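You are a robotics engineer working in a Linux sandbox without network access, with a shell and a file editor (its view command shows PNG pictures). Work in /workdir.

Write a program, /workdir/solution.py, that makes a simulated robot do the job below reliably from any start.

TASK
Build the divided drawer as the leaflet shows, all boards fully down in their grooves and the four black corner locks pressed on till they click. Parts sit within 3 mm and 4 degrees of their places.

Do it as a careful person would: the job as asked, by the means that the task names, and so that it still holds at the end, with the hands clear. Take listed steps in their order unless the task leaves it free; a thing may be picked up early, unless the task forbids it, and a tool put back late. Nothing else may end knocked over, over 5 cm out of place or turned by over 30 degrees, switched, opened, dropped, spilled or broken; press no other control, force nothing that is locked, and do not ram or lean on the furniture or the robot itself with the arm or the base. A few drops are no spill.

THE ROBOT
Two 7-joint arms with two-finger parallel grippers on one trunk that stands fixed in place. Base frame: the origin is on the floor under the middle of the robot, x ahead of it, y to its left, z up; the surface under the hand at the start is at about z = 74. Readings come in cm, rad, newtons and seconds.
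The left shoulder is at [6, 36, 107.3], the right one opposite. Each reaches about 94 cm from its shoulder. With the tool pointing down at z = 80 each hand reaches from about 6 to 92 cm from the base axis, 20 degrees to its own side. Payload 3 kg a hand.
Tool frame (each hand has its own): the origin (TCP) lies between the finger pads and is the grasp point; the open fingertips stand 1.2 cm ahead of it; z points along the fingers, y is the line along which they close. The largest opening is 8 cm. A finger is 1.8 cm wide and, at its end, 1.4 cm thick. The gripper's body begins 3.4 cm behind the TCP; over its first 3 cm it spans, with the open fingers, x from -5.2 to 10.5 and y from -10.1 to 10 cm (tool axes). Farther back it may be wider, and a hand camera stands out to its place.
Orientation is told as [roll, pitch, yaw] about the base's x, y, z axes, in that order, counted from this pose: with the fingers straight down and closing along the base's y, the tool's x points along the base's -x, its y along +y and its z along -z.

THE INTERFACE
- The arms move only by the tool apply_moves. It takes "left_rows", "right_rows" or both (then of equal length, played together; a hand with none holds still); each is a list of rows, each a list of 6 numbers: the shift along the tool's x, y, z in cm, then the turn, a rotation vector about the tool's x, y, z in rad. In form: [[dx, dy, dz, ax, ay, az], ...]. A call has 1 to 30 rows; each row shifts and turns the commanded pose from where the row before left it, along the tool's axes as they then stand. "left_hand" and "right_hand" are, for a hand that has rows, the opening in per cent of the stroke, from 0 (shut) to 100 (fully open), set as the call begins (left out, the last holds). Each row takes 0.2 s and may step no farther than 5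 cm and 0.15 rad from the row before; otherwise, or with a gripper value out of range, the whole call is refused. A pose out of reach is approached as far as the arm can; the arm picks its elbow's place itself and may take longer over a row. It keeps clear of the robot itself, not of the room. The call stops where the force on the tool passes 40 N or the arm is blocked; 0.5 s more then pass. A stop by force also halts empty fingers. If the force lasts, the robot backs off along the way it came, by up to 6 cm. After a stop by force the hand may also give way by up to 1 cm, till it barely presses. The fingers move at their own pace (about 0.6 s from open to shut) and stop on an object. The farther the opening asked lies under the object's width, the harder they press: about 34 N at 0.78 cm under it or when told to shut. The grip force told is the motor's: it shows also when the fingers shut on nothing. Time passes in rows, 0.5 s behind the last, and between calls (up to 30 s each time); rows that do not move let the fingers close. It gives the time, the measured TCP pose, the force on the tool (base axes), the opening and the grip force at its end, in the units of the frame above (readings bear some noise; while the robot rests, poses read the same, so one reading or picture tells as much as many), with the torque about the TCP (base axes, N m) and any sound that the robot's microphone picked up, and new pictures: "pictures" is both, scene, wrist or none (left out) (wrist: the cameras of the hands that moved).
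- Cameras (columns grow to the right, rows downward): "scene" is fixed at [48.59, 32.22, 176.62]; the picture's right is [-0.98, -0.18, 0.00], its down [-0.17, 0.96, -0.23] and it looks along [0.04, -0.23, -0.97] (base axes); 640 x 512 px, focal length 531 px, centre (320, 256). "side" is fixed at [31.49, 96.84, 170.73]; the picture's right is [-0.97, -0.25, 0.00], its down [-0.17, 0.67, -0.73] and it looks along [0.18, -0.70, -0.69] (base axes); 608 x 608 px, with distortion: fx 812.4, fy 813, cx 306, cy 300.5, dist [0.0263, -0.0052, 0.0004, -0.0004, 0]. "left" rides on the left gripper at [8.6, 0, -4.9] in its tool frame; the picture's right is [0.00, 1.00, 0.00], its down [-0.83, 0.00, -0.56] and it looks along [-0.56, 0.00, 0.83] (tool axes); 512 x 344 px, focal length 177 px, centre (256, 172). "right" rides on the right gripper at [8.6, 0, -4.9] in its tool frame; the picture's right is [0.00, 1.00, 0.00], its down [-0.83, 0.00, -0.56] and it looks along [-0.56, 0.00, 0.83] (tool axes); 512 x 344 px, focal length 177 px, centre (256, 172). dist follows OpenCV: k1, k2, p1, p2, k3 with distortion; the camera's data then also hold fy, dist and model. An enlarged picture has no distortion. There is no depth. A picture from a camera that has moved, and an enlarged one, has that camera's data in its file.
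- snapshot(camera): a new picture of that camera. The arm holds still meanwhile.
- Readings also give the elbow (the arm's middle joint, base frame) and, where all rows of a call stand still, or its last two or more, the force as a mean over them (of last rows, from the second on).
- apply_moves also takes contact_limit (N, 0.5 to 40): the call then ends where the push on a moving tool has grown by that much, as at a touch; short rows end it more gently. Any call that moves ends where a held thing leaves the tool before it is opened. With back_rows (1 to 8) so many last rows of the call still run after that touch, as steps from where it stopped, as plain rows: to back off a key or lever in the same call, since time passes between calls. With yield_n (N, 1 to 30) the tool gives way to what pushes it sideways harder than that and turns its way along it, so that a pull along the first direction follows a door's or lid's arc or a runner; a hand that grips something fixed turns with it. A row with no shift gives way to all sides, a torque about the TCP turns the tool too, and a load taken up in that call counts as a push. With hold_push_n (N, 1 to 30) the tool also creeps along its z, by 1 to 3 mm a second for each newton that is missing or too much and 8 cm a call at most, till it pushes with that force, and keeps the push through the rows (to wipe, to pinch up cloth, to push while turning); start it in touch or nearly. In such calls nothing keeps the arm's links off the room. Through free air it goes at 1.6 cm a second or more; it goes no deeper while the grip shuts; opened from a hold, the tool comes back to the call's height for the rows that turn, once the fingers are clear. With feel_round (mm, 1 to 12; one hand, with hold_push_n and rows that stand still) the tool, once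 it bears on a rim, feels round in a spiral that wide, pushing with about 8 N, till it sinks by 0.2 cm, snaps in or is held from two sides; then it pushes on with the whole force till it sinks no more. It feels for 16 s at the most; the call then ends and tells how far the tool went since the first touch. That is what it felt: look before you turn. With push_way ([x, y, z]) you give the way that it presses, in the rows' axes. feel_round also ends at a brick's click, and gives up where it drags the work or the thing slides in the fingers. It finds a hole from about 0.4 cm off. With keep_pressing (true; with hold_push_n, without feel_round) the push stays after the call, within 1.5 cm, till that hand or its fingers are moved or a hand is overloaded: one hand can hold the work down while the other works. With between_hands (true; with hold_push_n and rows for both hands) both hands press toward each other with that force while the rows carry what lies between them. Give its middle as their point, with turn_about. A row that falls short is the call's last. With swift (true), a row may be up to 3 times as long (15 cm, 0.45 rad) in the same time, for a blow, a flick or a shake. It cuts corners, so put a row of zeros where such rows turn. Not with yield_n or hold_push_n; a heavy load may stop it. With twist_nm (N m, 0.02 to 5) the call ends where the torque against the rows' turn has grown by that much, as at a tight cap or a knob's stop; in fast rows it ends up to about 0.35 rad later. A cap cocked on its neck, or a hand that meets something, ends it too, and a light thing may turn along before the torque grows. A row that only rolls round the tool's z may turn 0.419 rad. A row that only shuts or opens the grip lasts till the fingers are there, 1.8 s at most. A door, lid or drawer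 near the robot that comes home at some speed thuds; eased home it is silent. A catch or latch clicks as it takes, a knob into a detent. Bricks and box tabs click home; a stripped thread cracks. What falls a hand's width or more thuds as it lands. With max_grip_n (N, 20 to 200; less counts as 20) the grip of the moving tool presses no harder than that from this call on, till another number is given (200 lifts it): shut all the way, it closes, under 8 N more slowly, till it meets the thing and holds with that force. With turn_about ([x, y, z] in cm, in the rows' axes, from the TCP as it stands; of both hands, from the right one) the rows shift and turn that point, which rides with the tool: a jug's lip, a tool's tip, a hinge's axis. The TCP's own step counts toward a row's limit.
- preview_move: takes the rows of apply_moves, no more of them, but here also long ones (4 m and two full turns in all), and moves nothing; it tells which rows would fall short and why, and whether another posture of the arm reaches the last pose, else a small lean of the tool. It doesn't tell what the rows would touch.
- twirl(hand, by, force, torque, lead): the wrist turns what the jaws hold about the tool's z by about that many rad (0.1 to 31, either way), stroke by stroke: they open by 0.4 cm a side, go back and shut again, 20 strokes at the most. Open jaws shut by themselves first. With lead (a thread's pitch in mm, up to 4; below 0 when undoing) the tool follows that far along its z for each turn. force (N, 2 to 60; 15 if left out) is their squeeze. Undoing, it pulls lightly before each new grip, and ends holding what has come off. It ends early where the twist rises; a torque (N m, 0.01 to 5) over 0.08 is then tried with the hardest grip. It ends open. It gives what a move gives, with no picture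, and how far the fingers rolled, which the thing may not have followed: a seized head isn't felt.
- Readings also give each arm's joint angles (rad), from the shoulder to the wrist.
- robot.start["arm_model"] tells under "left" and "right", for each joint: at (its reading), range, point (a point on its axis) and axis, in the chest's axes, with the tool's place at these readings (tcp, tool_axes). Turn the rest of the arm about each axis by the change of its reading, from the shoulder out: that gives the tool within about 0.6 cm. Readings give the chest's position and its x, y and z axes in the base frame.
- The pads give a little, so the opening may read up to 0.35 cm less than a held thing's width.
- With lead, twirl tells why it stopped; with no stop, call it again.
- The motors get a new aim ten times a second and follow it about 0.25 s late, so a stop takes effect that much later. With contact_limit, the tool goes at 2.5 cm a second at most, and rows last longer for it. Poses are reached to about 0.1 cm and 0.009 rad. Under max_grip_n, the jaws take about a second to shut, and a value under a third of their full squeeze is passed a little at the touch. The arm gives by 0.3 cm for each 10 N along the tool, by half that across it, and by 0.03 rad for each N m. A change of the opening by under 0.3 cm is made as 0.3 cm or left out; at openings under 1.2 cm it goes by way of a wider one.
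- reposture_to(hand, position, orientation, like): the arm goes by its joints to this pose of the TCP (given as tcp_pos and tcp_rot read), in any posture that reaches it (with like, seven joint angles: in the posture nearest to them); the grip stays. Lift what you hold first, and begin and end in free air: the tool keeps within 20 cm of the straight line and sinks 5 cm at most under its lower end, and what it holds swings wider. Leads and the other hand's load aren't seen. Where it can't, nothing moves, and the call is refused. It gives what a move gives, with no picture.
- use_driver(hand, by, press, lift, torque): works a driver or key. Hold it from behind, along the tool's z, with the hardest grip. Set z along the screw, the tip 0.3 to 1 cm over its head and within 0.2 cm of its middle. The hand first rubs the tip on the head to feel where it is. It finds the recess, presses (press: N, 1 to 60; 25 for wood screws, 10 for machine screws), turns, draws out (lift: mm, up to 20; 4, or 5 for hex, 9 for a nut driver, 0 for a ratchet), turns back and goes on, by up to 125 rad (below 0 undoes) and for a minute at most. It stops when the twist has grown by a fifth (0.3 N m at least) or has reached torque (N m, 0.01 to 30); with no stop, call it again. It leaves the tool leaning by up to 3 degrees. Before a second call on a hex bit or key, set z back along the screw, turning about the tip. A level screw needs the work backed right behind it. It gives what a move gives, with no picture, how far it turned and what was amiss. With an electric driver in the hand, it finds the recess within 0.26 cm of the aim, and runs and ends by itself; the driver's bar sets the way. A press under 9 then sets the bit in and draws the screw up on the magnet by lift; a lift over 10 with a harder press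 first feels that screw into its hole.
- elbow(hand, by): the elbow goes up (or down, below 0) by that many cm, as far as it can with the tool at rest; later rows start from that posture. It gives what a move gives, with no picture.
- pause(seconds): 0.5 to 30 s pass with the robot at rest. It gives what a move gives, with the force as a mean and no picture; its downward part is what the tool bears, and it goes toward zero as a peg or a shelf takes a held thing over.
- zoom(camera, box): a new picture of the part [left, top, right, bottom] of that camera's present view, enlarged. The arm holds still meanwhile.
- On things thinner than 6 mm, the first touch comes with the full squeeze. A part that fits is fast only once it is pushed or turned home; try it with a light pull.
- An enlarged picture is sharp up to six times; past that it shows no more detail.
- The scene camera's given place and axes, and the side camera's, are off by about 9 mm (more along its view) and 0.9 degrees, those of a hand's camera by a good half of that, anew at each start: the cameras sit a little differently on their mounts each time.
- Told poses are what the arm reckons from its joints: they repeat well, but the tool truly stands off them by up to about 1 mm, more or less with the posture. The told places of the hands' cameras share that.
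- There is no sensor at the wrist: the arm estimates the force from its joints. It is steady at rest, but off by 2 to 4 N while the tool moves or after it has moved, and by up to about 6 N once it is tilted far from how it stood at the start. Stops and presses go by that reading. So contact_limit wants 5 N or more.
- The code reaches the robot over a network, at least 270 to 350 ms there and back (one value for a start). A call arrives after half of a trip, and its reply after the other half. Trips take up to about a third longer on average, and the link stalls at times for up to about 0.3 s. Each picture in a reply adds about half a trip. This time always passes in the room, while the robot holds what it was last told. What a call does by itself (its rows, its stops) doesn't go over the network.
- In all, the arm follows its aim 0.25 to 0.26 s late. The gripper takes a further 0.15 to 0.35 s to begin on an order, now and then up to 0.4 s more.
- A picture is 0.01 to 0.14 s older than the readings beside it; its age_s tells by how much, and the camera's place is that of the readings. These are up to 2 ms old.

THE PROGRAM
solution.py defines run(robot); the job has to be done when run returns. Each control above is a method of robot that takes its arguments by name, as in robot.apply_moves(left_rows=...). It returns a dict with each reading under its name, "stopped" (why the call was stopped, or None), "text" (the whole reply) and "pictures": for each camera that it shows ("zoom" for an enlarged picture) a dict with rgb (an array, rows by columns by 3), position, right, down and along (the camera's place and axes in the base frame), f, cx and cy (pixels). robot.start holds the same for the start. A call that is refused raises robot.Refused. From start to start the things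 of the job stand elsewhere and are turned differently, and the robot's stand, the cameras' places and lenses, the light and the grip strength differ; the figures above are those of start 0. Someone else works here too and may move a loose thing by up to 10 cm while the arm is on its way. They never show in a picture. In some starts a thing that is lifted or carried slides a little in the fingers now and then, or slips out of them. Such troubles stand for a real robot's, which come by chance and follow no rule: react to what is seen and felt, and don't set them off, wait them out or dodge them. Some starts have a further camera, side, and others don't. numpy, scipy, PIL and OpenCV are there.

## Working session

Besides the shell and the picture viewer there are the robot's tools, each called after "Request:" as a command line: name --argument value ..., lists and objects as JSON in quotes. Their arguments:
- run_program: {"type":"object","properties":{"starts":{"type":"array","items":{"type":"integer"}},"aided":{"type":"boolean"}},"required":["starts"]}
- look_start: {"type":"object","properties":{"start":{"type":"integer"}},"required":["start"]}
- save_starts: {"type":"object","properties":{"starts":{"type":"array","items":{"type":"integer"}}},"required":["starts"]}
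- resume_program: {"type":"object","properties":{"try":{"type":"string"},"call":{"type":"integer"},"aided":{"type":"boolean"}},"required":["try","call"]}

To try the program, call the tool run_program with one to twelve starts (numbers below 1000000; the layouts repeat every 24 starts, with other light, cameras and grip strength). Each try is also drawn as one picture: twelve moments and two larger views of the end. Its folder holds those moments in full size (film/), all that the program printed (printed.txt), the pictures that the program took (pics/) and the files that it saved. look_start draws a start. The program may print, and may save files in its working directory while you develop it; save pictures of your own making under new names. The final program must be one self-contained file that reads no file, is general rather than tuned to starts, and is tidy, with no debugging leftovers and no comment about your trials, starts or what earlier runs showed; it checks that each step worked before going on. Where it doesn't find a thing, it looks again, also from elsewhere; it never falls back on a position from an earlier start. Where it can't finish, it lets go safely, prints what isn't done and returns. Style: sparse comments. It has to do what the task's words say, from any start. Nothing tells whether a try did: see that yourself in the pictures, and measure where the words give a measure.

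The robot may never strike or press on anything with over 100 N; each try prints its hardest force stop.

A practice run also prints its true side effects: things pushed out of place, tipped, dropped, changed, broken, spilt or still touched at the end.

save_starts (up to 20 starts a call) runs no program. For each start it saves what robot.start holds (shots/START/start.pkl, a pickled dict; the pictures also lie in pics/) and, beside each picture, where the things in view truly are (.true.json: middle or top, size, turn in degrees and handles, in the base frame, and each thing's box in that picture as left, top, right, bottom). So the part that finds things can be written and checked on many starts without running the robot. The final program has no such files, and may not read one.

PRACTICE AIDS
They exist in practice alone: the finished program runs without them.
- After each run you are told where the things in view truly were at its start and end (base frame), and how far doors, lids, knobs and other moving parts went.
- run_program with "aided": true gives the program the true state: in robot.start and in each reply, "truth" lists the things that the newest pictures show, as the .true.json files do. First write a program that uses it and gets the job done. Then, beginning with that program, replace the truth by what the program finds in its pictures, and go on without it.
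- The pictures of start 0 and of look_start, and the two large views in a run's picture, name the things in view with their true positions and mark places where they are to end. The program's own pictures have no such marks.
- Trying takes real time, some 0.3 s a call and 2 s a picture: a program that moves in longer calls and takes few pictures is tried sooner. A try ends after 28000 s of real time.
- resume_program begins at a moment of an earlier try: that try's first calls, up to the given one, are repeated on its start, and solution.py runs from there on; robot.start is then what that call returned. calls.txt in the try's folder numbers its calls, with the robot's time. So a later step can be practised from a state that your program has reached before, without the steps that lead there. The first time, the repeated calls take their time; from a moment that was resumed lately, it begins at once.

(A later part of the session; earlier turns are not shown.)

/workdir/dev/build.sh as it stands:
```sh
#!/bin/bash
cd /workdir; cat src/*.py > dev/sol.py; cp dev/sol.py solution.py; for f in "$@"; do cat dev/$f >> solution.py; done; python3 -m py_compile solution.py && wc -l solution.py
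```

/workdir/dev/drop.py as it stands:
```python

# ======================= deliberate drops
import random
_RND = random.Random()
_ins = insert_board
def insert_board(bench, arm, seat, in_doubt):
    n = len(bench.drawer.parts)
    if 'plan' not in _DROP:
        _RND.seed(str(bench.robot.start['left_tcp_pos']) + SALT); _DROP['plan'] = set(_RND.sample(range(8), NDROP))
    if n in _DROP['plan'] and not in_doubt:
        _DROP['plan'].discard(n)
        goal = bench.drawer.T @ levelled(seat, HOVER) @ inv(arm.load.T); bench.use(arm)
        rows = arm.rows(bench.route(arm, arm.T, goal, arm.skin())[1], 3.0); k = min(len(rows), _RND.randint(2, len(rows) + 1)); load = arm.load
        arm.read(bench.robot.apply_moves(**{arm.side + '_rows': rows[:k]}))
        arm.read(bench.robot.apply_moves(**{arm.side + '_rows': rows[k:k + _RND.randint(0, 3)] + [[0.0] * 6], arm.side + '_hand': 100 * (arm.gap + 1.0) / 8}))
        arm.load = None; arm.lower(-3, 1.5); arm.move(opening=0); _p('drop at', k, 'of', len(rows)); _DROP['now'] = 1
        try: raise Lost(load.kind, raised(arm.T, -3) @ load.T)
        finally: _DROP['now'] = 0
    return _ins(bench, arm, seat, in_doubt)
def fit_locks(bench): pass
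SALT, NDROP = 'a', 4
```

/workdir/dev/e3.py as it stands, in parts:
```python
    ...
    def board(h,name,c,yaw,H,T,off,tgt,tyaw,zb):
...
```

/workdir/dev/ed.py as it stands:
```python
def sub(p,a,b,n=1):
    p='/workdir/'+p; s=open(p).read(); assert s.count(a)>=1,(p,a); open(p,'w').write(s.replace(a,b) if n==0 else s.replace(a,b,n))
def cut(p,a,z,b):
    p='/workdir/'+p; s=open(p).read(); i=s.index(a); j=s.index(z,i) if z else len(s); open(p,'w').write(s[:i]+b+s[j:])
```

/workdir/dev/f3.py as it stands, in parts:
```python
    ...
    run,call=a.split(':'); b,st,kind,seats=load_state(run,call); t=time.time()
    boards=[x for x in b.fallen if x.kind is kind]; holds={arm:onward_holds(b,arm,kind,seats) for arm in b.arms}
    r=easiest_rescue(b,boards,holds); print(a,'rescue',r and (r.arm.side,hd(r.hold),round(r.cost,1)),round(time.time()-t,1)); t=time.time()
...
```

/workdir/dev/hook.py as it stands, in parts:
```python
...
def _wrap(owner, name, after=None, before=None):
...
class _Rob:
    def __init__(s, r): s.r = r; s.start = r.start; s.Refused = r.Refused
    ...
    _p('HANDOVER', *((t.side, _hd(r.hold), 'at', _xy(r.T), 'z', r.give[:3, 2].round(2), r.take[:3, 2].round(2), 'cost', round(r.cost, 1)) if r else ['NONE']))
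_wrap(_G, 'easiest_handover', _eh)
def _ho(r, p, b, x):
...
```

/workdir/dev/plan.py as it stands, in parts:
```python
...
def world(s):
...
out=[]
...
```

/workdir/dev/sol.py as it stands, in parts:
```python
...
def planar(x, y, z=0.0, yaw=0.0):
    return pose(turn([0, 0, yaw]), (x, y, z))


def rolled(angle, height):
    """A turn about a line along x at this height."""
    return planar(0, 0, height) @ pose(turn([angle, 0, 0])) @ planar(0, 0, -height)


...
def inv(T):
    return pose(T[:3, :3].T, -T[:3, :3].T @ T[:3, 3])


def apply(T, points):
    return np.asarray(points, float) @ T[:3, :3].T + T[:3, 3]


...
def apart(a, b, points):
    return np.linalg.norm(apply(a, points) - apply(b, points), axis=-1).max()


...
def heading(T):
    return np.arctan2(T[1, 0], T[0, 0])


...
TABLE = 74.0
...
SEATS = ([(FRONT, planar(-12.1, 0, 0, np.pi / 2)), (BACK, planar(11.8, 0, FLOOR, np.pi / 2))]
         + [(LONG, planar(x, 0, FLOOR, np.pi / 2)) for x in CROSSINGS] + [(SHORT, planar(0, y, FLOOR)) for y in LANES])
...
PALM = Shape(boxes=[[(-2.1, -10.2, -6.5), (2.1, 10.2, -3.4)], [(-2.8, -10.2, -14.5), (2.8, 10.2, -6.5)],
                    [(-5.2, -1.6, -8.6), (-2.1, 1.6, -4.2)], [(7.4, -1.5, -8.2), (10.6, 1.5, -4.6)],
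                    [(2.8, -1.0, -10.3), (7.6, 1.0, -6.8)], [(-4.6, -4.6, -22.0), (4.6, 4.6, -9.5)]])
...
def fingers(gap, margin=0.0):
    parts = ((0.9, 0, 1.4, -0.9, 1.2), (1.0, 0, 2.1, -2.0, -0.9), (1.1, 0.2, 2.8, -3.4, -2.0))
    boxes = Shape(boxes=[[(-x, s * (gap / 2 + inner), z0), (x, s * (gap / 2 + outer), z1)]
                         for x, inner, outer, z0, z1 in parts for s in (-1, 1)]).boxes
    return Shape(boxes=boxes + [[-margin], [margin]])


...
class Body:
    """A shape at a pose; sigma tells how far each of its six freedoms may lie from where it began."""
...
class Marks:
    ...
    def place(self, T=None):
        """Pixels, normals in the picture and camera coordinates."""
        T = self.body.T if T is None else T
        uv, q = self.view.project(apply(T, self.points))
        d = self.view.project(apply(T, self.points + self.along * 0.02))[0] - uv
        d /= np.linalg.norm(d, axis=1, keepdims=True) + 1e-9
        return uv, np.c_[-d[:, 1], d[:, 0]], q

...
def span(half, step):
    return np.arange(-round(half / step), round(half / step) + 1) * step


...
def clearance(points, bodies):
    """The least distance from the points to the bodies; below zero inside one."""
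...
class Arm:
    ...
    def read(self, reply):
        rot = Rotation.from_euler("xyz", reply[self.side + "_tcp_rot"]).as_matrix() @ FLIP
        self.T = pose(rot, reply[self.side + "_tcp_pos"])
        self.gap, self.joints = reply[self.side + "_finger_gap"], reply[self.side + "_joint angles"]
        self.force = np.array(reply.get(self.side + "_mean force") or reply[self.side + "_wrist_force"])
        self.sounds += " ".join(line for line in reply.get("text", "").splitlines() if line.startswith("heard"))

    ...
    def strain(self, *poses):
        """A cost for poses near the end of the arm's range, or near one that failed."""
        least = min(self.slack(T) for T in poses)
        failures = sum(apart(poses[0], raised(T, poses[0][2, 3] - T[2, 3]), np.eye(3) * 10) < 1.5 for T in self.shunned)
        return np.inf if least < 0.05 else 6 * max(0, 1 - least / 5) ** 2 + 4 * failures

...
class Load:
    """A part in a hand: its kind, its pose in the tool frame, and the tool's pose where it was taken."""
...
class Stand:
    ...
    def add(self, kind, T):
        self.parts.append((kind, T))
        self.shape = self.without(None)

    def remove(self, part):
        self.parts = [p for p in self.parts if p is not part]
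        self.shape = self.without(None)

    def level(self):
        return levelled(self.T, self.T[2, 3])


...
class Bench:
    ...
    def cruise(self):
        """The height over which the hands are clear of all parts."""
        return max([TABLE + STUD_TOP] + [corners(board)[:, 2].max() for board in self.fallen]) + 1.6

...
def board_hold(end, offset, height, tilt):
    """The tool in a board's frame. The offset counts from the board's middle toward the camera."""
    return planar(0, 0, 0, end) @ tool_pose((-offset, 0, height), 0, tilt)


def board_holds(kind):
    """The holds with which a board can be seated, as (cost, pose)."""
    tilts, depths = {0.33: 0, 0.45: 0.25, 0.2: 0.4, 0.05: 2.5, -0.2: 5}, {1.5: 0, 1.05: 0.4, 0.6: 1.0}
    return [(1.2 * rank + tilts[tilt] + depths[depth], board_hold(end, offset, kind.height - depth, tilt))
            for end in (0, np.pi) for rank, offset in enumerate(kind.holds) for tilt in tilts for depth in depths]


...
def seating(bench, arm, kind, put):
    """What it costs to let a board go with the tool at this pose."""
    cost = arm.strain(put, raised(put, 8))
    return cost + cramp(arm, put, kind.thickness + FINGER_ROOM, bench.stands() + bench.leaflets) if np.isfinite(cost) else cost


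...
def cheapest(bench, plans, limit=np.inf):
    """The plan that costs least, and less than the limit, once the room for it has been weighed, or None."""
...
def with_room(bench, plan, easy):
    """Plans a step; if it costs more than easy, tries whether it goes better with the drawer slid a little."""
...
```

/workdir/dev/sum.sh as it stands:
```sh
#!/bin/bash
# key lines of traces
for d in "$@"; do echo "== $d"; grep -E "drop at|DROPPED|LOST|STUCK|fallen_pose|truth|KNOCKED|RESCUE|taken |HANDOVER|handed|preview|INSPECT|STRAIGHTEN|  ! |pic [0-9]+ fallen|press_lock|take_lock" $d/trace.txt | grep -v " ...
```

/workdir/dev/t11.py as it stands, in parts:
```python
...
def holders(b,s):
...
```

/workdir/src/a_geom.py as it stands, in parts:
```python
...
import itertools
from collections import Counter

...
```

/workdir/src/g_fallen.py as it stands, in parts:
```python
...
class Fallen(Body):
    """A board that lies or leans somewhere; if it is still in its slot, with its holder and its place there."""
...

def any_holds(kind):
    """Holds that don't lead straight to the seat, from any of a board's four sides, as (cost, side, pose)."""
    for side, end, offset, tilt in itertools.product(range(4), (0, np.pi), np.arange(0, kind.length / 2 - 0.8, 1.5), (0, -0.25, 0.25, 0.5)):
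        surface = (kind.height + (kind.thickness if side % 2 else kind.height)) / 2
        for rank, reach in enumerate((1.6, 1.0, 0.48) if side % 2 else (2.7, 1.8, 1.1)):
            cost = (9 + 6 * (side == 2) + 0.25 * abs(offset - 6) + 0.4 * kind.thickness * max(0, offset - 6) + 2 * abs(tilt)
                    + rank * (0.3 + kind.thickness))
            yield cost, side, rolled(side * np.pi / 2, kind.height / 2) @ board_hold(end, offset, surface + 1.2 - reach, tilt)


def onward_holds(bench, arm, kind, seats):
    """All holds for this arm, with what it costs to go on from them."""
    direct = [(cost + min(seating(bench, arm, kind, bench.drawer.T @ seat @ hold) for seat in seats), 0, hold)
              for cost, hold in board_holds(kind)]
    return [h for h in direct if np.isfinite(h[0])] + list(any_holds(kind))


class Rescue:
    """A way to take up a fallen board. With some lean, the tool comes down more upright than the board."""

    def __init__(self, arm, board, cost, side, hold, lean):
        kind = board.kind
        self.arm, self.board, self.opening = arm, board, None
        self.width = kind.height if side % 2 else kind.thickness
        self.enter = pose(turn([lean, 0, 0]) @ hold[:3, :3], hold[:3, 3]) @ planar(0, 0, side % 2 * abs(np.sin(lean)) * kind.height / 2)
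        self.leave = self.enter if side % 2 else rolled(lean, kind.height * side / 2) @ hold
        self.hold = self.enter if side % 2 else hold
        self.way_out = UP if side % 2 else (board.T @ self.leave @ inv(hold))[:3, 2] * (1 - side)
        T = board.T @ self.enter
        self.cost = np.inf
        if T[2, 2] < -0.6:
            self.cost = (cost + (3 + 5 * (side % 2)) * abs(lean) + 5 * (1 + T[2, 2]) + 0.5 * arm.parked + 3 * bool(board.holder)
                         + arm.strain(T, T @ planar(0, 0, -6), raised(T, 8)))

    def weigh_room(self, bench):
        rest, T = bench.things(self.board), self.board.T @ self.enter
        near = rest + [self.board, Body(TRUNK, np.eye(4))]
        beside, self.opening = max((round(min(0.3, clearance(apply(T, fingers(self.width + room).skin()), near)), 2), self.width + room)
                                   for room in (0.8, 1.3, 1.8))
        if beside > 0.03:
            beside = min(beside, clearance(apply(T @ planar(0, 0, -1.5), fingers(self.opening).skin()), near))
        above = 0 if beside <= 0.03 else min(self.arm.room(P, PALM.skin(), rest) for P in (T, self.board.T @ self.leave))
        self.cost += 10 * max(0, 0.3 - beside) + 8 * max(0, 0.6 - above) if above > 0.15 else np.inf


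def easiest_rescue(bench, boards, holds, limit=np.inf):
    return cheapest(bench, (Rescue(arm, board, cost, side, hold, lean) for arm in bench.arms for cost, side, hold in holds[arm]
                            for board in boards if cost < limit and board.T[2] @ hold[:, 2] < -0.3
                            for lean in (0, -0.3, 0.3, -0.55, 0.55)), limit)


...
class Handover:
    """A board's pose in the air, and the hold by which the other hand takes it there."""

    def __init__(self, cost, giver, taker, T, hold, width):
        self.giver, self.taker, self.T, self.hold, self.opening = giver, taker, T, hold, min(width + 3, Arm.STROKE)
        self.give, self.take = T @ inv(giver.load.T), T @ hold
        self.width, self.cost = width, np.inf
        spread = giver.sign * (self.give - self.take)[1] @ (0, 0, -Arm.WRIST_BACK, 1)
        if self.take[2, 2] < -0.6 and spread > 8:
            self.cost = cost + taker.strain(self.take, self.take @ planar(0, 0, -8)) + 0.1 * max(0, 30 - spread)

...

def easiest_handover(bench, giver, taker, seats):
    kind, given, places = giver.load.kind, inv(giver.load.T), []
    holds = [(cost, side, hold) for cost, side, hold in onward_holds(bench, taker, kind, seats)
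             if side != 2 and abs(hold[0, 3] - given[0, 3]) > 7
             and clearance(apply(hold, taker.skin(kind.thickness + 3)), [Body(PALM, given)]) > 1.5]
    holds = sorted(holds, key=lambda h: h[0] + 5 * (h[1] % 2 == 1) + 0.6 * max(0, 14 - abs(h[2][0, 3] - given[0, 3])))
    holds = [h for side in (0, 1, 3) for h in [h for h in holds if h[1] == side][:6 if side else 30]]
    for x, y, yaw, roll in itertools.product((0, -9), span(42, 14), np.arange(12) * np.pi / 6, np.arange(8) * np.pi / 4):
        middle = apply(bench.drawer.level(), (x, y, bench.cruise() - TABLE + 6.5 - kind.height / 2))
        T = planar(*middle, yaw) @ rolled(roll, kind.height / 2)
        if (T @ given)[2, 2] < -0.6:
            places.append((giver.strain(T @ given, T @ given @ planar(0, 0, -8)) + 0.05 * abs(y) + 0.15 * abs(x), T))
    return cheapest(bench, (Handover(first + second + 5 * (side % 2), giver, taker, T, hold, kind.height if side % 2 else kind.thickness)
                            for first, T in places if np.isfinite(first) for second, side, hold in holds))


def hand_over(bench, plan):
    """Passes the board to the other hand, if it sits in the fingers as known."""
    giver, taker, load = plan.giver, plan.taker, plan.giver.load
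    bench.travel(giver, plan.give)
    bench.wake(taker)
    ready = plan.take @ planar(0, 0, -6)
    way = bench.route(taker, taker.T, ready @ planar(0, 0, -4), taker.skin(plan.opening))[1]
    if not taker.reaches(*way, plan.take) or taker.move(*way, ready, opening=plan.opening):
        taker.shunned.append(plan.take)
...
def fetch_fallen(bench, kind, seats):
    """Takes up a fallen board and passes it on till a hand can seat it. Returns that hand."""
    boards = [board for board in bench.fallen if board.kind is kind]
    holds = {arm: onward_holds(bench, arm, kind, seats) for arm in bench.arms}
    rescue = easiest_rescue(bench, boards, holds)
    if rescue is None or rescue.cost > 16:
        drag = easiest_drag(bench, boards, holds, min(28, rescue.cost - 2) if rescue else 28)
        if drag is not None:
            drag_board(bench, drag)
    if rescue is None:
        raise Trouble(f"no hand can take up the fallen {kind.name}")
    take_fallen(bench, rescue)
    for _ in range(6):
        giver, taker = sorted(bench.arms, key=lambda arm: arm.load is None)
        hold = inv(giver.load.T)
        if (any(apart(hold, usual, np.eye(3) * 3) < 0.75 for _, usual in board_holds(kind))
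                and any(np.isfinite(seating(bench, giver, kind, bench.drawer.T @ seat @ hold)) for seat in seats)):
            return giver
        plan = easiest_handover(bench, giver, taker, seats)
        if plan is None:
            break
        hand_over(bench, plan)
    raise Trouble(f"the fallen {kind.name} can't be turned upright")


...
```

```bash
cd /workdir; cat > /tmp/e.py <<'EOF'
exec(open('/workdir/dev/ed.py').read())
cut('src/g_fallen.py','def onward_holds(','class Rescue:','''def seating_holds(bench, arm, kind, seats):
    """The holds with which this arm can seat a board, as (cost, side, pose)."""
    holds = [(cost + min(seating(bench, arm, kind, bench.drawer.T @ seat @ hold) for seat in seats), 0, hold)
             for cost, hold in board_holds(kind)]
    return [h for h in holds if np.isfinite(h[0])]


''')
cut('src/g_fallen.py','def easiest_handover(','def hand_over(','''def beside_hand(giver, holds):
    """Those of the holds that the giver's hand leaves free."""
    kind, given = giver.load.kind, inv(giver.load.T)
    skin = np.r_[PALM.skin(), fingers(kind.thickness + 3).skin()]
    return ((cost, side, hold) for cost, side, hold in holds if side != 2 and abs(hold[0, 3] - given[0, 3]) > 7
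            and clearance(apply(hold, skin), [Body(PALM, given)]) > 1.5)


def handover_places(bench, giver):
    """Poses in the air at which the giver can offer its board, as (cost, pose)."""
    kind, given, places = giver.load.kind, inv(giver.load.T), []
    for x, y, yaw, roll in itertools.product((0, -9), span(42, 14), np.arange(12) * np.pi / 6, np.arange(8) * np.pi / 4):
        middle = apply(bench.drawer.level(), (x, y, bench.cruise() - TABLE + 6.5 - kind.height / 2))
        T = planar(*middle, yaw) @ rolled(roll, kind.height / 2)
        if (T @ given)[2, 2] < -0.6:
            places.append((giver.strain(T @ given, T @ given @ planar(0, 0, -8)) + 0.05 * abs(y) + 0.15 * abs(x), T))
    return [place for place in places if np.isfinite(place[0])]


def easiest_handover(bench, giver, taker, holds, places=None):
    holds = list(itertools.islice(beside_hand(giver, sorted(holds, key=lambda h: h[0])), 40))
    if holds and places is None:
        places = handover_places(bench, giver)
    return cheapest(bench, (Handover(first + second, giver, taker, T, side, hold)
                            for second, side, hold in holds for first, T in places))


def next_handover(bench, giver, taker, seats):
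    """A handover to a hold for seating, or to one from which there is such a handover, or else to one far out."""
    kind, places, spare = giver.load.kind, handover_places(bench, giver), None
    plan = easiest_handover(bench, giver, taker, seating_holds(bench, taker, kind, seats), places)
    if plan is not None:
        return plan
    back = seating_holds(bench, giver, kind, seats)
    holds = sorted(any_holds(kind), key=lambda h: h[0] + 3 * (h[1] % 2) - 0.7 * abs(apply(h[2], (0, 0, -Arm.WRIST_BACK))[0]))
    for hold in itertools.islice(beside_hand(giver, holds), 150):
        plan = easiest_handover(bench, giver, taker, [hold], places)
        if plan is not None:
            later = copy.copy(taker)
            later.load, later.gap = Load(kind, inv(plan.hold), None), plan.width
            if not back or easiest_handover(bench, later, giver, back):
                return plan
            spare = spare or plan
    return spare


''')
sub('src/g_fallen.py','''    def __init__(self, cost, giver, taker, T, hold, width):
        self.giver, self.taker, self.T, self.hold, self.opening = giver, taker, T, hold, min(width + 3, Arm.STROKE)
        self.give, self.take = T @ inv(giver.load.T), T @ hold
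        self.width, self.cost = width, np.inf
''','''    def __init__(self, cost, giver, taker, T, side, hold):
        self.giver, self.taker, self.T, self.hold = giver, taker, T, hold
        self.give, self.take = T @ inv(giver.load.T), T @ hold
        self.width = giver.load.kind.height if side % 2 else giver.load.kind.thickness
        self.opening, self.cost = min(self.width + 3, Arm.STROKE), np.inf
''')
sub('src/g_fallen.py','holds = {arm: onward_holds(bench, arm, kind, seats) for arm in bench.arms}','holds = {arm: [*seating_holds(bench, arm, kind, seats), *any_holds(kind)] for arm in bench.arms}')
sub('src/g_fallen.py','plan = easiest_handover(bench, giver, taker, seats)\n        if plan is None:\n            break','plan = next_handover(bench, giver, taker, seats)\n        if plan is None:\n            break')
sub('dev/hook.py',"_wrap(_G, 'easiest_handover', _eh)","_wrap(_G, 'next_handover', _eh)")
sub('dev/f3.py',"onward_holds(b,arm,kind,seats)","[*seating_holds(b,arm,kind,seats),*any_holds(kind)]")
EOF
python3 /tmp/e.py; dev/build.sh hook.py drop.py
cat > dev/f2.py <<'EOF'
import sys; ARGS=sys.argv[1:]; sys.argv=['x']
exec(open('/workdir/dev/plan.py').read())
def hd(H): return 'hold %s z %s' % (H[:3, 3].round(1), H[:3, 2].round(2))
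def chain(b,kind,seats):
    t=time.time(); holds={arm:[*seating_holds(b,arm,kind,seats),*any_holds(kind)] for arm in b.arms}
    r=easiest_rescue(b,b.fallen,holds)
    if r is None: print('   NO RESCUE',round(time.time()-t,1)); return
    print('   rescue',kind.name,r.arm.side,hd(r.hold),'cost',round(r.cost,1),round(time.time()-t,1),'s')
    r.arm.load=Load(kind,inv(r.hold),None); r.arm.gap=r.width; b.fallen.remove(r.board)
    for _ in range(5):
        giver,taker=sorted(b.arms,key=lambda a:a.load is None); hold=inv(giver.load.T)
        if any(apart(hold,u,np.eye(3)*3)<.75 for _,u in board_holds(kind)) and any(np.isfinite(seating(b,giver,kind,b.drawer.T@s@hold)) for s in seats): print('   seat by',giver.side); break
        t=time.time(); h=next_handover(b,giver,taker,seats)
        if h is None: print('   NO HANDOVER',round(time.time()-t,1)); break
        print('   hand',taker.side,hd(h.hold),'at',h.T[:3,3].round(),round(np.degrees(heading(h.T))),'cost',round(h.cost,1),round(time.time()-t,1),'s',flush=True)
        taker.load=Load(kind,inv(h.hold),None); taker.gap=h.width; giver.load=None
    for a in b.arms: a.load=None
if __name__=='__main__':
  for s in eval(ARGS[0]):
   for n,flip in ((0,1),(1,1),(1,-1),(2,-1)):
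    b=world(s); print(s,b.drawer.T[:2,3].round(),round(np.degrees(heading(b.drawer.T))))
    for k,seat in SEATS[:n]: b.drawer.add(k,seat)
    for k,seat in SEATS[:n+1]: b.holders[0].remove([p for p in b.holders[0].parts if p[0] is k][0])
    kind,seat=SEATS[n]; seats=[seat,seat@planar(0,0,0,np.pi)][:1+kind.reversible]
    b.fallen=[Fallen(kind,b.drawer.T@planar(0,0,6.25+kind.thickness/2,np.pi/2*flip+.1)@planar(0,0,-kind.height/2)@rolled(np.pi/2,kind.height/2))]
    chain(b,kind,seats)
EOF
timeout 570 python3 dev/f2.py "(4,12)"
```

```text
2385 solution.py
4 [ 47. -41.] 0
   rescue front right hold [-6.   0.5  3.1] z [ 0. -1.  0.] cost 9.5 0.7 s
   hand left hold [ 4.9 -0.   4.7] z [-0.2   0.   -0.98] at [ 46. -43.  87.] 150 cost 5.0 0.4 s
   seat by left
4 [ 47. -41.] 0
   rescue back right hold [-6.   0.2  2.7] z [ 0. -1.  0.] cost 9.5 0.7 s
   hand left hold [ 7.5 -0.   3.9] z [-0.25  0.   -0.97] at [ 46. -43.  87.] 150 cost 10.6 4.3 s
   hand right hold [-4.9  0.   3.9] z [ 0.43 -0.   -0.9 ] at [ 47. -41.  86.] 120 cost 7.0 2.5 s
   seat by right
4 [ 47. -41.] 0
   rescue back right hold [-6.   0.2  2.7] z [ 0. -1.  0.] cost 9.5 0.7 s
   hand left hold [ 7.5 -0.   3.9] z [-0.25  0.   -0.97] at [ 46. -43.  87.] 150 cost 10.6 4.3 s
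   hand right hold [-4.9  0.   3.9] z [ 0.43 -0.   -0.9 ] at [ 47. -41.  86.] 120 cost 7.0 2.4 s
   seat by right
4 [ 47. -41.] 0
   rescue long divider right hold [-6.  -0.1  2.3] z [ 0. -1.  0.] cost 9.5 1.7 s
   hand left hold [ 4.7 -0.   3.1] z [-0.2   0.   -0.98] at [ 47. -43.  87.] 150 cost 6.9 0.5 s
   seat by left
12 [72.  4.] 0
   rescue front left hold [6.  0.5 3.1] z [ 0. -1.  0.] cost 9.5 0.7 s
   hand right hold [-4.9  0.   4.7] z [-0.05  0.   -1.  ] at [72.  6. 87.] 0 cost 2.5 0.5 s
   seat by right
12 [72.  4.] 0
   rescue back left hold [6.  0.2 2.7] z [ 0. -1.  0.] cost 9.5 0.2 s
   hand right hold [-6.   0.   3.9] z [ 0.25  0.   -0.97] at [72.  5. 87.] 30 cost 9.5 0.1 s
   hand left hold [ 6.  -0.   3.9] z [-0.25  0.   -0.97] at [ 65. -10.  87.] 90 cost 13.0 0.3 s
   hand right hold [-6.   0.   3.9] z [ 0.25  0.   -0.97] at [65.  4. 87.] 90 cost 12.8 0.3 s
   hand left hold [ 6.  -0.   3.9] z [-0.25  0.   -0.97] at [ 65. -10.  87.] 90 cost 13.0 0.3 s
   hand right hold [-6.   0.   3.9] z [ 0.25  0.   -0.97] at [65.  4. 87.] 90 cost 12.8 0.3 s
12 [72.  4.] 0
   rescue back left hold [-6.   0.2  2.7] z [ 0. -1.  0.] cost 9.5 0.2 s
   hand right hold [ 6.  -0.   3.9] z [-0.25  0.   -0.97] at [73.  5. 87.] -30 cost 9.5 0.1 s
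   hand left hold [-6.   0.   3.9] z [ 0.25  0.   -0.97] at [ 65. -10.  87.] -90 cost 13.0 0.3 s
   hand right hold [ 6.  -0.   3.9] z [-0.25  0.   -0.97] at [65.  4. 87.] -90 cost 12.8 0.3 s
   hand left hold [-6.   0.   3.9] z [ 0.25  0.   -0.97] at [ 65. -10.  87.] -90 cost 13.0 0.3 s
   hand right hold [ 6.  -0.   3.9] z [-0.25  0.   -0.97] at [65.  4. 87.] -90 cost 12.8 0.3 s
12 [72.  4.] 0
   rescue long divider left hold [-6.  -0.1  2.3] z [ 0. -1.  0.] cost 9.5 1.9 s
   hand right hold [ 4.7 -0.   3.1] z [ 0.05 -0.   -1.  ] at [73.  5. 87.] -30 cost 2.8 1.1 s
   seat by right
```

```bash
cd /workdir; cat > /tmp/e.py <<'EOF'
exec(open('/workdir/dev/ed.py').read())
sub('src/a_geom.py','from collections import Counter','from collections import Counter, namedtuple')
sub('src/g_fallen.py','''def any_holds(kind):
    """Holds that don't lead straight to the seat, from any of a board's four sides, as (cost, side, pose)."""''','''Hold = namedtuple("Hold", "cost side T")


def any_holds(kind):
    """Holds that don't lead straight to the seat, from any of a board's four sides."""''')
sub('src/g_fallen.py','''            yield cost, side, rolled(side * np.pi / 2, kind.height / 2) @ board_hold(end, offset, surface + 1.2 - reach, tilt)''',
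'''            yield Hold(cost, side, rolled(side * np.pi / 2, kind.height / 2) @ board_hold(end, offset, surface + 1.2 - reach, tilt))''')
cut('src/g_fallen.py','def seating_holds(','class Rescue:','''def seating_holds(bench, arm, kind, seats):
    """The holds with which this arm can seat a board."""
    holds = [Hold(cost + min(seating(bench, arm, kind, bench.drawer.T @ seat @ T) for seat in seats), 0, T)
             for cost, T in board_holds(kind)]
    return [hold for hold in holds if np.isfinite(hold.cost)]


''')
sub('src/g_fallen.py','''    return ((cost, side, hold) for cost, side, hold in holds if side != 2 and abs(hold[0, 3] - given[0, 3]) > 7
            and clearance(apply(hold, skin), [Body(PALM, given)]) > 1.5)''','''    return (hold for hold in holds if hold.side != 2 and abs(hold.T[0, 3] - given[0, 3]) > 7
            and clearance(apply(hold.T, skin), [Body(PALM, given)]) > 1.5)''')
sub('src/g_fallen.py','sorted(holds, key=lambda h: h[0])), 40))','sorted(holds, key=lambda h: h.cost)), 40))')
sub('src/g_fallen.py','key=lambda h: h[0] + 3 * (h[1] % 2) - 0.7 * abs(apply(h[2], (0, 0, -Arm.WRIST_BACK))[0]))','key=lambda h: h.cost + 3 * (h.side % 2) - 0.7 * abs(apply(h.T, (0, 0, -Arm.WRIST_BACK))[0]))')
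sub('src/g_fallen.py','''    boards = [board for board in bench.fallen if board.kind is kind]
    holds = {''','''    with_room(bench, lambda: min((hold for arm in bench.arms for hold in seating_holds(bench, arm, kind, seats)),
                                 key=lambda hold: hold.cost, default=None), 5)
    boards = [board for board in bench.fallen if board.kind is kind]
    holds = {''')
EOF
python3 /tmp/e.py; sed -i "s/^SALT, NDROP = .*/SALT, NDROP = 'a', 4/" dev/drop.py; dev/build.sh hook.py drop.py
```

```text
2390 solution.py
```

Request:
run_program --starts '[4,12,3,22]' --aided true

```text
start 4: the program ran to its end; ended at 1383 s after 685 calls; force stops 1, the hardest at 40 N; side effects: none; picture: runs/024_start4/film.png
truly, at the start (base frame, cm): drawer front middle [48.1, -9.9, 77.6], turned -179.0 degrees; drawer back middle [48.2, -15.5, 77.2], turned -179.0 degrees; long divider middle [48.3, -19.2, 76.8], turned 1.0 degrees; long divider middle [48.4, -22.6, 76.8], turned 1.0 degrees; long divider middle [47.1, -61.2, 76.8], turned -4.0 degrees; short divider middle [46.9, -64.7, 76.8], turned -4.0 degrees; short divider middle [46.7, -68.2, 76.8], turned -4.0 degrees; short divider middle [46.5, -71.7, 76.8], turned -4.0 degrees; corner lock middle [31.5, -73.5, 74.6], turned -13.0 degrees; corner lock middle [64.2, -65.7, 74.6], turned 115.0 degrees; corner lock middle [30.6, -43.9, 74.6], turned 0.0 degrees; corner lock middle [65.2, -49.1, 74.6], turned -162.0 degrees; drawer base middle [48.2, -41.4, 77.4], turned -90.0 degrees; wide board holder middle [48.2, -16.7, 74.9], turned -89.0 degrees; narrow board holder middle [46.8, -66.4, 74.9], turned -94.0 degrees
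truly, at the end (base frame, cm): drawer front middle [34.3, -41.6, 77.1], turned -90.0 degrees; drawer back middle [59.4, -41.6, 77.5], turned -90.0 degrees; long divider middle [47.5, -41.6, 77.1], turned 90.0 degrees; long divider middle [41.9, -41.6, 77.1], turned 90.0 degrees; long divider middle [53.1, -41.6, 77.1], turned 90.0 degrees; short divider middle [47.6, -35.0, 77.1], turned 0.0 degrees; short divider middle [47.5, -48.2, 77.1], turned 0.0 degrees; short divider middle [47.5, -41.6, 77.1], turned 0.0 degrees; corner lock middle [31.5, -73.5, 74.6], turned -13.0 degrees; corner lock middle [64.2, -65.7, 74.6], turned 115.0 degrees; corner lock middle [30.6, -43.9, 74.6], turned 0.0 degrees; corner lock middle [65.2, -49.1, 74.6], turned -162.0 degrees

start 12: the program ran to its end; ended at 687 s after 256 calls; force stops 0; side effects: none; picture: runs/024_start12/film.png
truly, at the start (base frame, cm): drawer front middle [73.2, 35.9, 77.6], turned 178.0 degrees; drawer back middle [73.0, 30.2, 77.2], turned 178.0 degrees; long divider middle [72.9, 26.5, 76.8], turned -2.0 degrees; long divider middle [72.8, 23.1, 76.8], turned -2.0 degrees; long divider middle [69.3, -18.5, 76.8], turned 6.0 degrees; short divider middle [69.7, -22.0, 76.8], turned 6.0 degrees; short divider middle [70.1, -25.5, 76.8], turned 6.0 degrees; short divider middle [70.5, -29.0, 76.8], turned 6.0 degrees; corner lock middle [56.7, -4.2, 74.6], turned -129.0 degrees; corner lock middle [54.2, -24.6, 74.6], turned -76.0 degrees; corner lock middle [55.1, -10.5, 74.6], turned -130.0 degrees; corner lock middle [87.6, -28.9, 74.6], turned 125.0 degrees; narrow board holder middle [69.9, -23.8, 74.9], turned -84.0 degrees; wide board holder middle [73.0,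 29.0, 74.9], turned -92.0 degrees; blue valve middle [83.0, -38.5, 76.7], turned -90.0 degrees; blue valve middle [83.0, -44.5, 76.7], turned -90.0 degrees
truly, at the end (base frame, cm): drawer front middle [55.6, 3.7, 77.1], turned -90.0 degrees; drawer back middle [80.6, 3.6, 77.5], turned -90.0 degrees; long divider middle [68.7, 3.6, 77.1], turned -90.0 degrees; long divider middle [63.1, 3.6, 77.1], turned 90.0 degrees; long divider middle [74.4, 3.7, 77.1], turned -90.0 degrees; short divider middle [69.9, -13.1, 74.3], turned 0.0 degrees; short divider middle [70.1, -25.5, 76.8], turned 6.0 degrees; short divider middle [70.5, -29.0, 76.8], turned 6.0 degrees; corner lock middle [53.6, -2.8, 74.6], turned -136.0 degrees; corner lock middle [54.2, -24.6, 74.6], turned -76.0 degrees; corner lock middle [54.4, -10.5, 74.6], turned -128.0 degrees; corner lock middle [87.6, -28.9, 74.6], turned 125.0 degrees
Not done: no hand can take up the fallen short divider. Parts not fitted: {'short divider': 3, 'corner lock': 4}

start 3: the program ran to its end; ended at 1066 s after 366 calls; force stops 2, the hardest at 75 N; side effects: none; picture: runs/024_start3/film.png
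truly, at the start (base frame, cm): drawer front middle [44.0, -0.3, 77.6], turned -180.0 degrees; drawer back middle [44.0, -5.9, 77.2], turned -180.0 degrees; long divider middle [44.0, -9.6, 76.8], turned 0.0 degrees; long divider middle [44.0, -13.0, 76.8], turned 0.0 degrees; long divider middle [46.5, -51.4, 76.8], turned 0.0 degrees; short divider middle [46.5, -54.9, 76.8], turned 0.0 degrees; short divider middle [46.5, -58.4, 76.8], turned 0.0 degrees; short divider middle [46.5, -61.9, 76.8], turned 0.0 degrees; corner lock middle [28.4, -52.4, 74.6], turned 29.0 degrees; corner lock middle [36.7, -68.0, 74.6], turned -113.0 degrees; corner lock middle [29.4, -37.1, 74.6], turned -32.0 degrees; corner lock middle [68.6, -56.6, 74.6], turned 15.0 degrees; drawer base middle [48.3, -31.4, 77.4], turned -90.0 degrees; narrow board holder middle [46.5, -56.6, 74.9], turned -90.0 degrees; drawer leaflet middle [75.3, -25.9, 87.3], turned -85.0 degrees; wide board holder middle [44.0, -7.1, 74.9], turned -90.0 degrees
truly, at the end (base frame, cm): drawer front middle [34.0, -29.9, 77.1], turned -93.0 degrees; drawer back middle [58.9, -31.1, 77.5], turned -93.0 degrees; long divider middle [47.1, -30.4, 77.1], turned -93.0 degrees; long divider middle [52.7, -30.8, 77.1], turned 87.0 degrees; long divider middle [41.5, -30.2, 77.1], turned 87.0 degrees; short divider middle [46.4, -55.1, 76.8], turned 0.0 degrees; short divider middle [46.7, -47.6, 75.3], turned 0.0 degrees; short divider middle [46.4, -62.1, 76.8], turned 0.0 degrees; corner lock middle [28.4, -52.4, 74.6], turned 29.0 degrees; corner lock middle [36.7, -68.0, 74.6], turned -113.0 degrees; corner lock middle [29.4, -37.1, 74.6], turned -32.0 degrees; corner lock middle [68.6, -56.6, 74.6],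 turned 15.0 degrees
truly, parts that move: jack crank turns from 0 (shut) to 5400 (open) degrees: -0 at the start, -0 to -0 on the way, -0 at the end
Not done: no hand can take up the fallen short divider. Parts not fitted: {'short divider': 3, 'corner lock': 4}

start 22: the program ran to its end; ended at 696 s after 297 calls; force stops 0; side effects: none; picture: runs/024_start22/film.png
truly, at the start (base frame, cm): drawer front middle [71.5, 24.8, 77.6], turned 180.0 degrees; drawer back middle [71.5, 19.1, 77.2], turned 180.0 degrees; long divider middle [71.4, 15.4, 76.8], turned 0.0 degrees; long divider middle [71.4, 12.0, 76.8], turned 0.0 degrees; long divider middle [75.7, -25.5, 76.8], turned -6.0 degrees; short divider middle [75.3, -28.9, 76.8], turned -6.0 degrees; short divider middle [75.0, -32.4, 76.8], turned -6.0 degrees; short divider middle [74.7, -35.9, 76.8], turned -6.0 degrees; corner lock middle [56.9, -36.4, 74.6], turned -136.0 degrees; corner lock middle [54.3, -15.4, 74.6], turned 75.0 degrees; corner lock middle [75.8, -41.9, 74.6], turned -84.0 degrees; corner lock middle [92.1, -39.5, 74.6], turned 165.0 degrees; wide board holder middle [71.4, 17.9, 74.9], turned -90.0 degrees; narrow board holder middle [75.2, -30.7, 74.9], turned -96.0 degrees; drawer base middle [73.2, -6.4, 77.4], turned -90.0 degrees; drawer leaflet middle [98.9, 5.9, 87.3], turned -88.0 degrees
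truly, at the end (base frame, cm): drawer front middle [59.4, -6.3, 77.1], turned -90.0 degrees; drawer back middle [84.3, -6.2, 77.5], turned -90.0 degrees; long divider middle [78.1, -6.2, 77.1], turned 90.0 degrees; long divider middle [72.5, -6.3, 77.1], turned -90.0 degrees; long divider middle [66.9, -6.3, 77.1], turned 90.0 degrees; short divider middle [72.5, -12.9, 77.1], turned 0.0 degrees; short divider middle [72.4, -6.3, 77.1], turned 0.0 degrees; short divider middle [72.4, 0.3, 77.1], turned 0.0 degrees; corner lock middle [56.9, -36.4, 74.6], turned -136.0 degrees; corner lock middle [54.3, -15.4, 74.6], turned 75.0 degrees; corner lock middle [75.8, -41.9, 74.6], turned -84.0 degrees; corner lock middle [92.1, -39.5, 74.6], turned 165.0 degrees
truly, parts that move: jack crank turns from 0 (shut) to 5400 (open) degrees: -0 at the start, -0 to -0 on the way, -0 at the end
```

```bash
cd /workdir; dev/sum.sh runs/024_start12 | grep -v -E "pic |INSPECT" | tail -12| cut -c1-170;  dev/sum.sh runs/024_start3 | grep -v -E "pic |truth" | cut -c1-170
```

```text
156 handed True gaps 7.1 0.6 moved [-0.14 -0.051 0.089 0.019 0.006 -0.003] 
156 HANDOVER left hold [-4.7 0. 3.1] z [-0.2 0. -0.98] at (70.04,-11.21,87.46,-120.00) z [ 0.72 -0.13 -0.69] [ 0.7 -0.17 -0.69] cost 2.6
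161 preview fails left hand would fall short: row 20, 21, 22, 23 (row 20: the arm would meet the other arm; short by 0.6 cm and 0.035 rad; no clear posture reaches the la
161 handed False gaps 0.6 7.1 moved [0. 0. 0. 0. 0. 0.] 
161 HANDOVER left hold [-2.8 0. 4. ] z [ 0.43 -0. -0.9 ] at (68.63,3.60,86.79,-120.00) z [ 0.12 0.21 -0.97] [-0.22 -0.38 -0.9 ] cost 2.9
173 handed True gaps 3.1 0.6 moved [ 0.096 0.004 -0.114 -0.002 0.005 0.001] 
216 STRAIGHTEN right [1.031, 0.864, -2.576, 2.571, 0.433, 1.368, -0.609] [-0.262, -0.791, -0.026, 2.641, -0.017, 1.292, 0.126]
246 DROPPED short divider (69.03,-11.02,82.41,2.67) run build
255 fallen_pose 4 score 32.4 [ 69.9 -13.1 74.4] yaw 0 tilt 89 pitch 0 last [ 69. -11. 82.4]
255 truth short divider [69.9, -13.1, 74.3] yaw 0.0 tilt 90 ERR 0.1
255 RESCUE NONE
255 RESCUE drag NONE
== runs/024_start3
53 INSPECT front down
63 DROPPED back (59.10,-31.46,81.51,89.84) run build
72 fallen_pose 4 score 64.8 [ 59.2 -31.5 77.4] yaw 90 tilt 0 pitch 0 last [ 59.1 -31.5 81.5]
82 DROPPED long divider (46.30,-48.04,82.47,12.89) run build
91 fallen_pose 4 score 32.3 [ 44.5 -48.6 75.8] yaw 0 tilt 136 pitch 0 last [ 46.3 -48. 82.5]
91 RESCUE right hold [-12. -0. 0.6] z [0.25 0. 0.97] tool z [ 0.25 0.43 -0.87] lean 1.2 open 2.4 cost 22.1
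91 RESCUE drag right (44.49,-50.01,78.83,-179.95) [-9. -0. 0.] 1.3
95 LOST long divider (44.49,-50.23,77.42,0.05) build fetch_fallen
99 STRAIGHTEN right [-2.44, 1.119, 2.428, 2.592, -0.63, 1.55, 0.75] [-0.3, -0.789, 0.007, 2.641, 0.003, 1.293, 0.103]
107 fallen_pose 4 score 33.9 [ 37.8 -48.2 75.4] yaw 3 tilt 124 pitch 0 last [ 44.5 -50.2 77.4]
107 RESCUE right hold [-7.5 -0. 0.6] z [0. 0. 1.] tool z [-0.03 0.42 -0.91] lean 2.2 open 2.4 cost 20.8
107 RESCUE drag right (37.92,-50.58,78.14,-86.86) [-0.2 4.2 2.3] 1.1
110 ! apply_moves stopped in row 19 (right hand): the force on the tool passed its limit at 75 N (the readings are from after the stop); the commanded pose is now the mea
110 LOST long divider (37.90,-50.15,76.69,3.14) build fetch_fallen
119 fallen_pose 4 score 38.5 [ 37.8 -47.8 75.3] yaw 2 tilt 119 pitch 0 last [ 37.9 -50.1 76.7]
119 RESCUE right hold [-7.5 -0. -0.1] z [0. 0. 1.] tool z [-0.02 0.49 -0.87] lean 2.6 open 2.4 cost 22.9
119 RESCUE drag NONE
142 taken 0.53 [ 0.52 -0.88 -2.17]
143 HANDOVER left hold [12. 0.1 2.3] z [-0.25 0.97 -0. ] at (47.88,-32.05,90.57,30.00) z [-0.35 0.61 -0.71] [ 0.13 -0.72 -0.69] cost 12.4
154 handed True gaps 3.03 4.52 moved [-0.059 0.043 0.047 0.002 0.007 -0.001] 
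154 HANDOVER right hold [-4.7 0. 3.1] z [-0.2 0. -0.98] at (47.88,-29.23,87.32,150.00) z [-0.13 -0.72 -0.69] [ 0.52 0.5 -0.69] cost 0.8
166 handed True gaps 7.03 0.6 moved [-0.093 0.009 0.039 -0.002 0.01 -0.007] 
171 ! REFUSED reposture_to it found no way there; nothing moved [[-2.859, 1.709, 2.321, 2.452, -1.03, 2.143, 0.902], [1.848, 1.127, -2.419, 2.592, 0.637, 1.555, -0.543]]
173 ! REFUSED reposture_to it found no way there; nothing moved [[-2.859, 1.709, 2.321, 2.452, -1.03, 2.143, 0.902], [1.524, 0.805, -1.927, 2.084, 0.749, 1.449, -0.253]]
175 ! REFUSED reposture_to it found no way there; nothing moved [[-2.859, 1.709, 2.321, 2.452, -1.03, 2.143, 0.902], [1.714, 0.869, -2.353, 1.984, 0.593, 1.806, -0.297]]
175 STRAIGHTEN right [1.845, 1.124, -2.423, 2.588, 0.641, 1.56, -0.538] [1.714, 0.869, -2.353, 1.984, 0.593, 1.806, -0.297]
187 ! REFUSED reposture_to it found no way there; nothing moved [[-2.859, 1.709, 2.321, 2.452, -1.03, 2.143, 0.902], [1.855, 1.119, -2.426, 2.59, 0.632, 1.555, -0.531]]
189 ! REFUSED reposture_to it found no way there; nothing moved [[-2.859, 1.709, 2.321, 2.452, -1.03, 2.143, 0.902], [1.532, 0.791, -1.929, 2.084, 0.737, 1.44, -0.237]]
191 ! REFUSED reposture_to it found no way there; nothing moved [[-2.859, 1.709, 2.321, 2.452, -1.03, 2.143, 0.902], [1.724, 0.86, -2.354, 1.984, 0.585, 1.801, -0.295]]
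191 STRAIGHTEN right [1.859, 1.119, -2.428, 2.592, 0.632, 1.553, -0.538] [1.724, 0.86, -2.354, 1.984, 0.585, 1.801, -0.295]
195 ! REFUSED reposture_to it found no way there; nothing moved [[-2.859, 1.709, 2.321, 2.452, -1.03, 2.143, 0.902], [1.871, 1.103, -2.433, 2.59, 0.618, 1.546, -0.518]]
197 ! REFUSED reposture_to it found no way there; nothing moved [[-2.859, 1.709, 2.321, 2.452, -1.03, 2.143, 0.902], [1.541, 0.768, -1.923, 2.084, 0.717, 1.428, -0.23]]
199 ! REFUSED reposture_to it found no way there; nothing moved [[-2.859, 1.709, 2.321, 2.452, -1.03, 2.143, 0.902], [1.742, 0.86, -2.363, 1.997, 0.579, 1.791, -0.286]]
199 STRAIGHTEN right [1.869, 1.115, -2.433, 2.595, 0.628, 1.548, -0.532] [1.742, 0.86, -2.363, 1.997, 0.579, 1.791, -0.286]
214 INSPECT long divider down
224 ! REFUSED reposture_to it found no way there; nothing moved [[-2.859, 1.709, 2.321, 2.452, -1.03, 2.143, 0.902], [1.95, 1.054, -2.473, 2.601, 0.567, 1.499, -0.468]]
226 ! REFUSED reposture_to it found no way there; nothing moved [[-2.859, 1.709, 2.321, 2.452, -1.03, 2.143, 0.902], [1.614, 0.665, -1.946, 2.103, 0.635, 1.36, -0.169]]
228 ! REFUSED reposture_to it found no way there; nothing moved [[-2.859, 1.709, 2.321, 2.452, -1.03, 2.143, 0.902], [1.819, 0.794, -2.377, 1.993, 0.524, 1.752, -0.227]]
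228 STRAIGHTEN right [1.951, 1.054, -2.473, 2.601, 0.569, 1.499, -0.466] [1.819, 0.794, -2.377, 1.993, 0.524, 1.752, -0.227]
243 INSPECT long divider down
253 DROPPED long divider (48.69,-23.15,82.46,-60.26) run build
262 fallen_pose 4 score 81.0 [ 48.9 -24.9 79. ] yaw -58 tilt 70 pitch -15 last [ 48.7 -23.2 82.5]
262 RESCUE right hold [-10.5 -0.1 2.3] z [ 0. -1. 0.] tool z [-0.43 0.01 -0.9 ] lean False open 6.4 cost 11.7
269 taken 4.6 [-0.21 -0.88 -1.13]
270 HANDOVER left hold [ 4.7 -0. 3.1] z [ 0.05 -0. -1. ] at (46.16,-31.82,87.27,150.00) z [ 0.35 0.61 -0.71] [-0.4 -0.59 -0.71] cost 5.2
274 STRAIGHTEN left [-2.859, 1.709, 2.321, 2.452, -1.03, 2.143, 0.902] [-0.264, -0.791, -0.021, 2.642, -0.019, 1.29, 0.126]
282 handed True gaps 7.1 0.6 moved [ 0.076 0.037 -0.178 -0.007 0.001 -0.001] 
305 INSPECT long divider down
309 STRAIGHTEN right [1.957, -0.712, -2.079, 1.967, -2.855, -0.571, 0.12] [-0.298, -0.791, 0.003, 2.642, 0.003, 1.288, 0.105]
317 ! apply_moves None ['heard: thud'] {'right_wrist_force': [-0.1, -2.3, 0.1]}
319 DROPPED short divider (46.55,-47.82,82.54,-0.95) run build
328 fallen_pose 4 score 27.4 [ 46.1 -47.6 75.2] yaw 0 tilt 59 pitch 0 last [ 46.6 -47.8 82.5]
328 RESCUE NONE
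328 RESCUE drag right (43.08,-48.03,76.64,90.32) [-9. -0.1 0. ] 2.7
330 LOST short divider (46.06,-45.59,74.00,0.32) build fetch_fallen
339 fallen_pose 4 score 35.3 [ 46.1 -47.6 75.2] yaw 0 tilt 60 pitch 0 last [ 46.1 -45.6 74. ]
339 RESCUE NONE
339 RESCUE drag right (46.09,-48.02,76.61,90.21) [-9. -0. -0.] 2.7
341 ! apply_moves stopped in row 7 (right hand): the force on the tool passed its limit at 40 N (the readings are from after the stop); the commanded pose is now the meas
341 LOST short divider (46.09,-45.58,73.99,0.21) build fetch_fallen
354 fallen_pose 4 score 34.0 [ 46.6 -47.6 75.2] yaw 0 tilt 60 pitch 0 last [ 46.1 -45.6 74. ]
354 RESCUE NONE
354 RESCUE drag right (49.60,-47.99,76.63,-89.85) [-9. -0. 0.] 2.9
356 LOST short divider (46.59,-45.56,74.02,0.15) build fetch_fallen
365 fallen_pose 4 score 28.8 [ 46.6 -47.6 75.1] yaw 0 tilt 61 pitch 0 last [ 46.6 -45.6 74. ]
365 RESCUE NONE
365 RESCUE drag NONE
```

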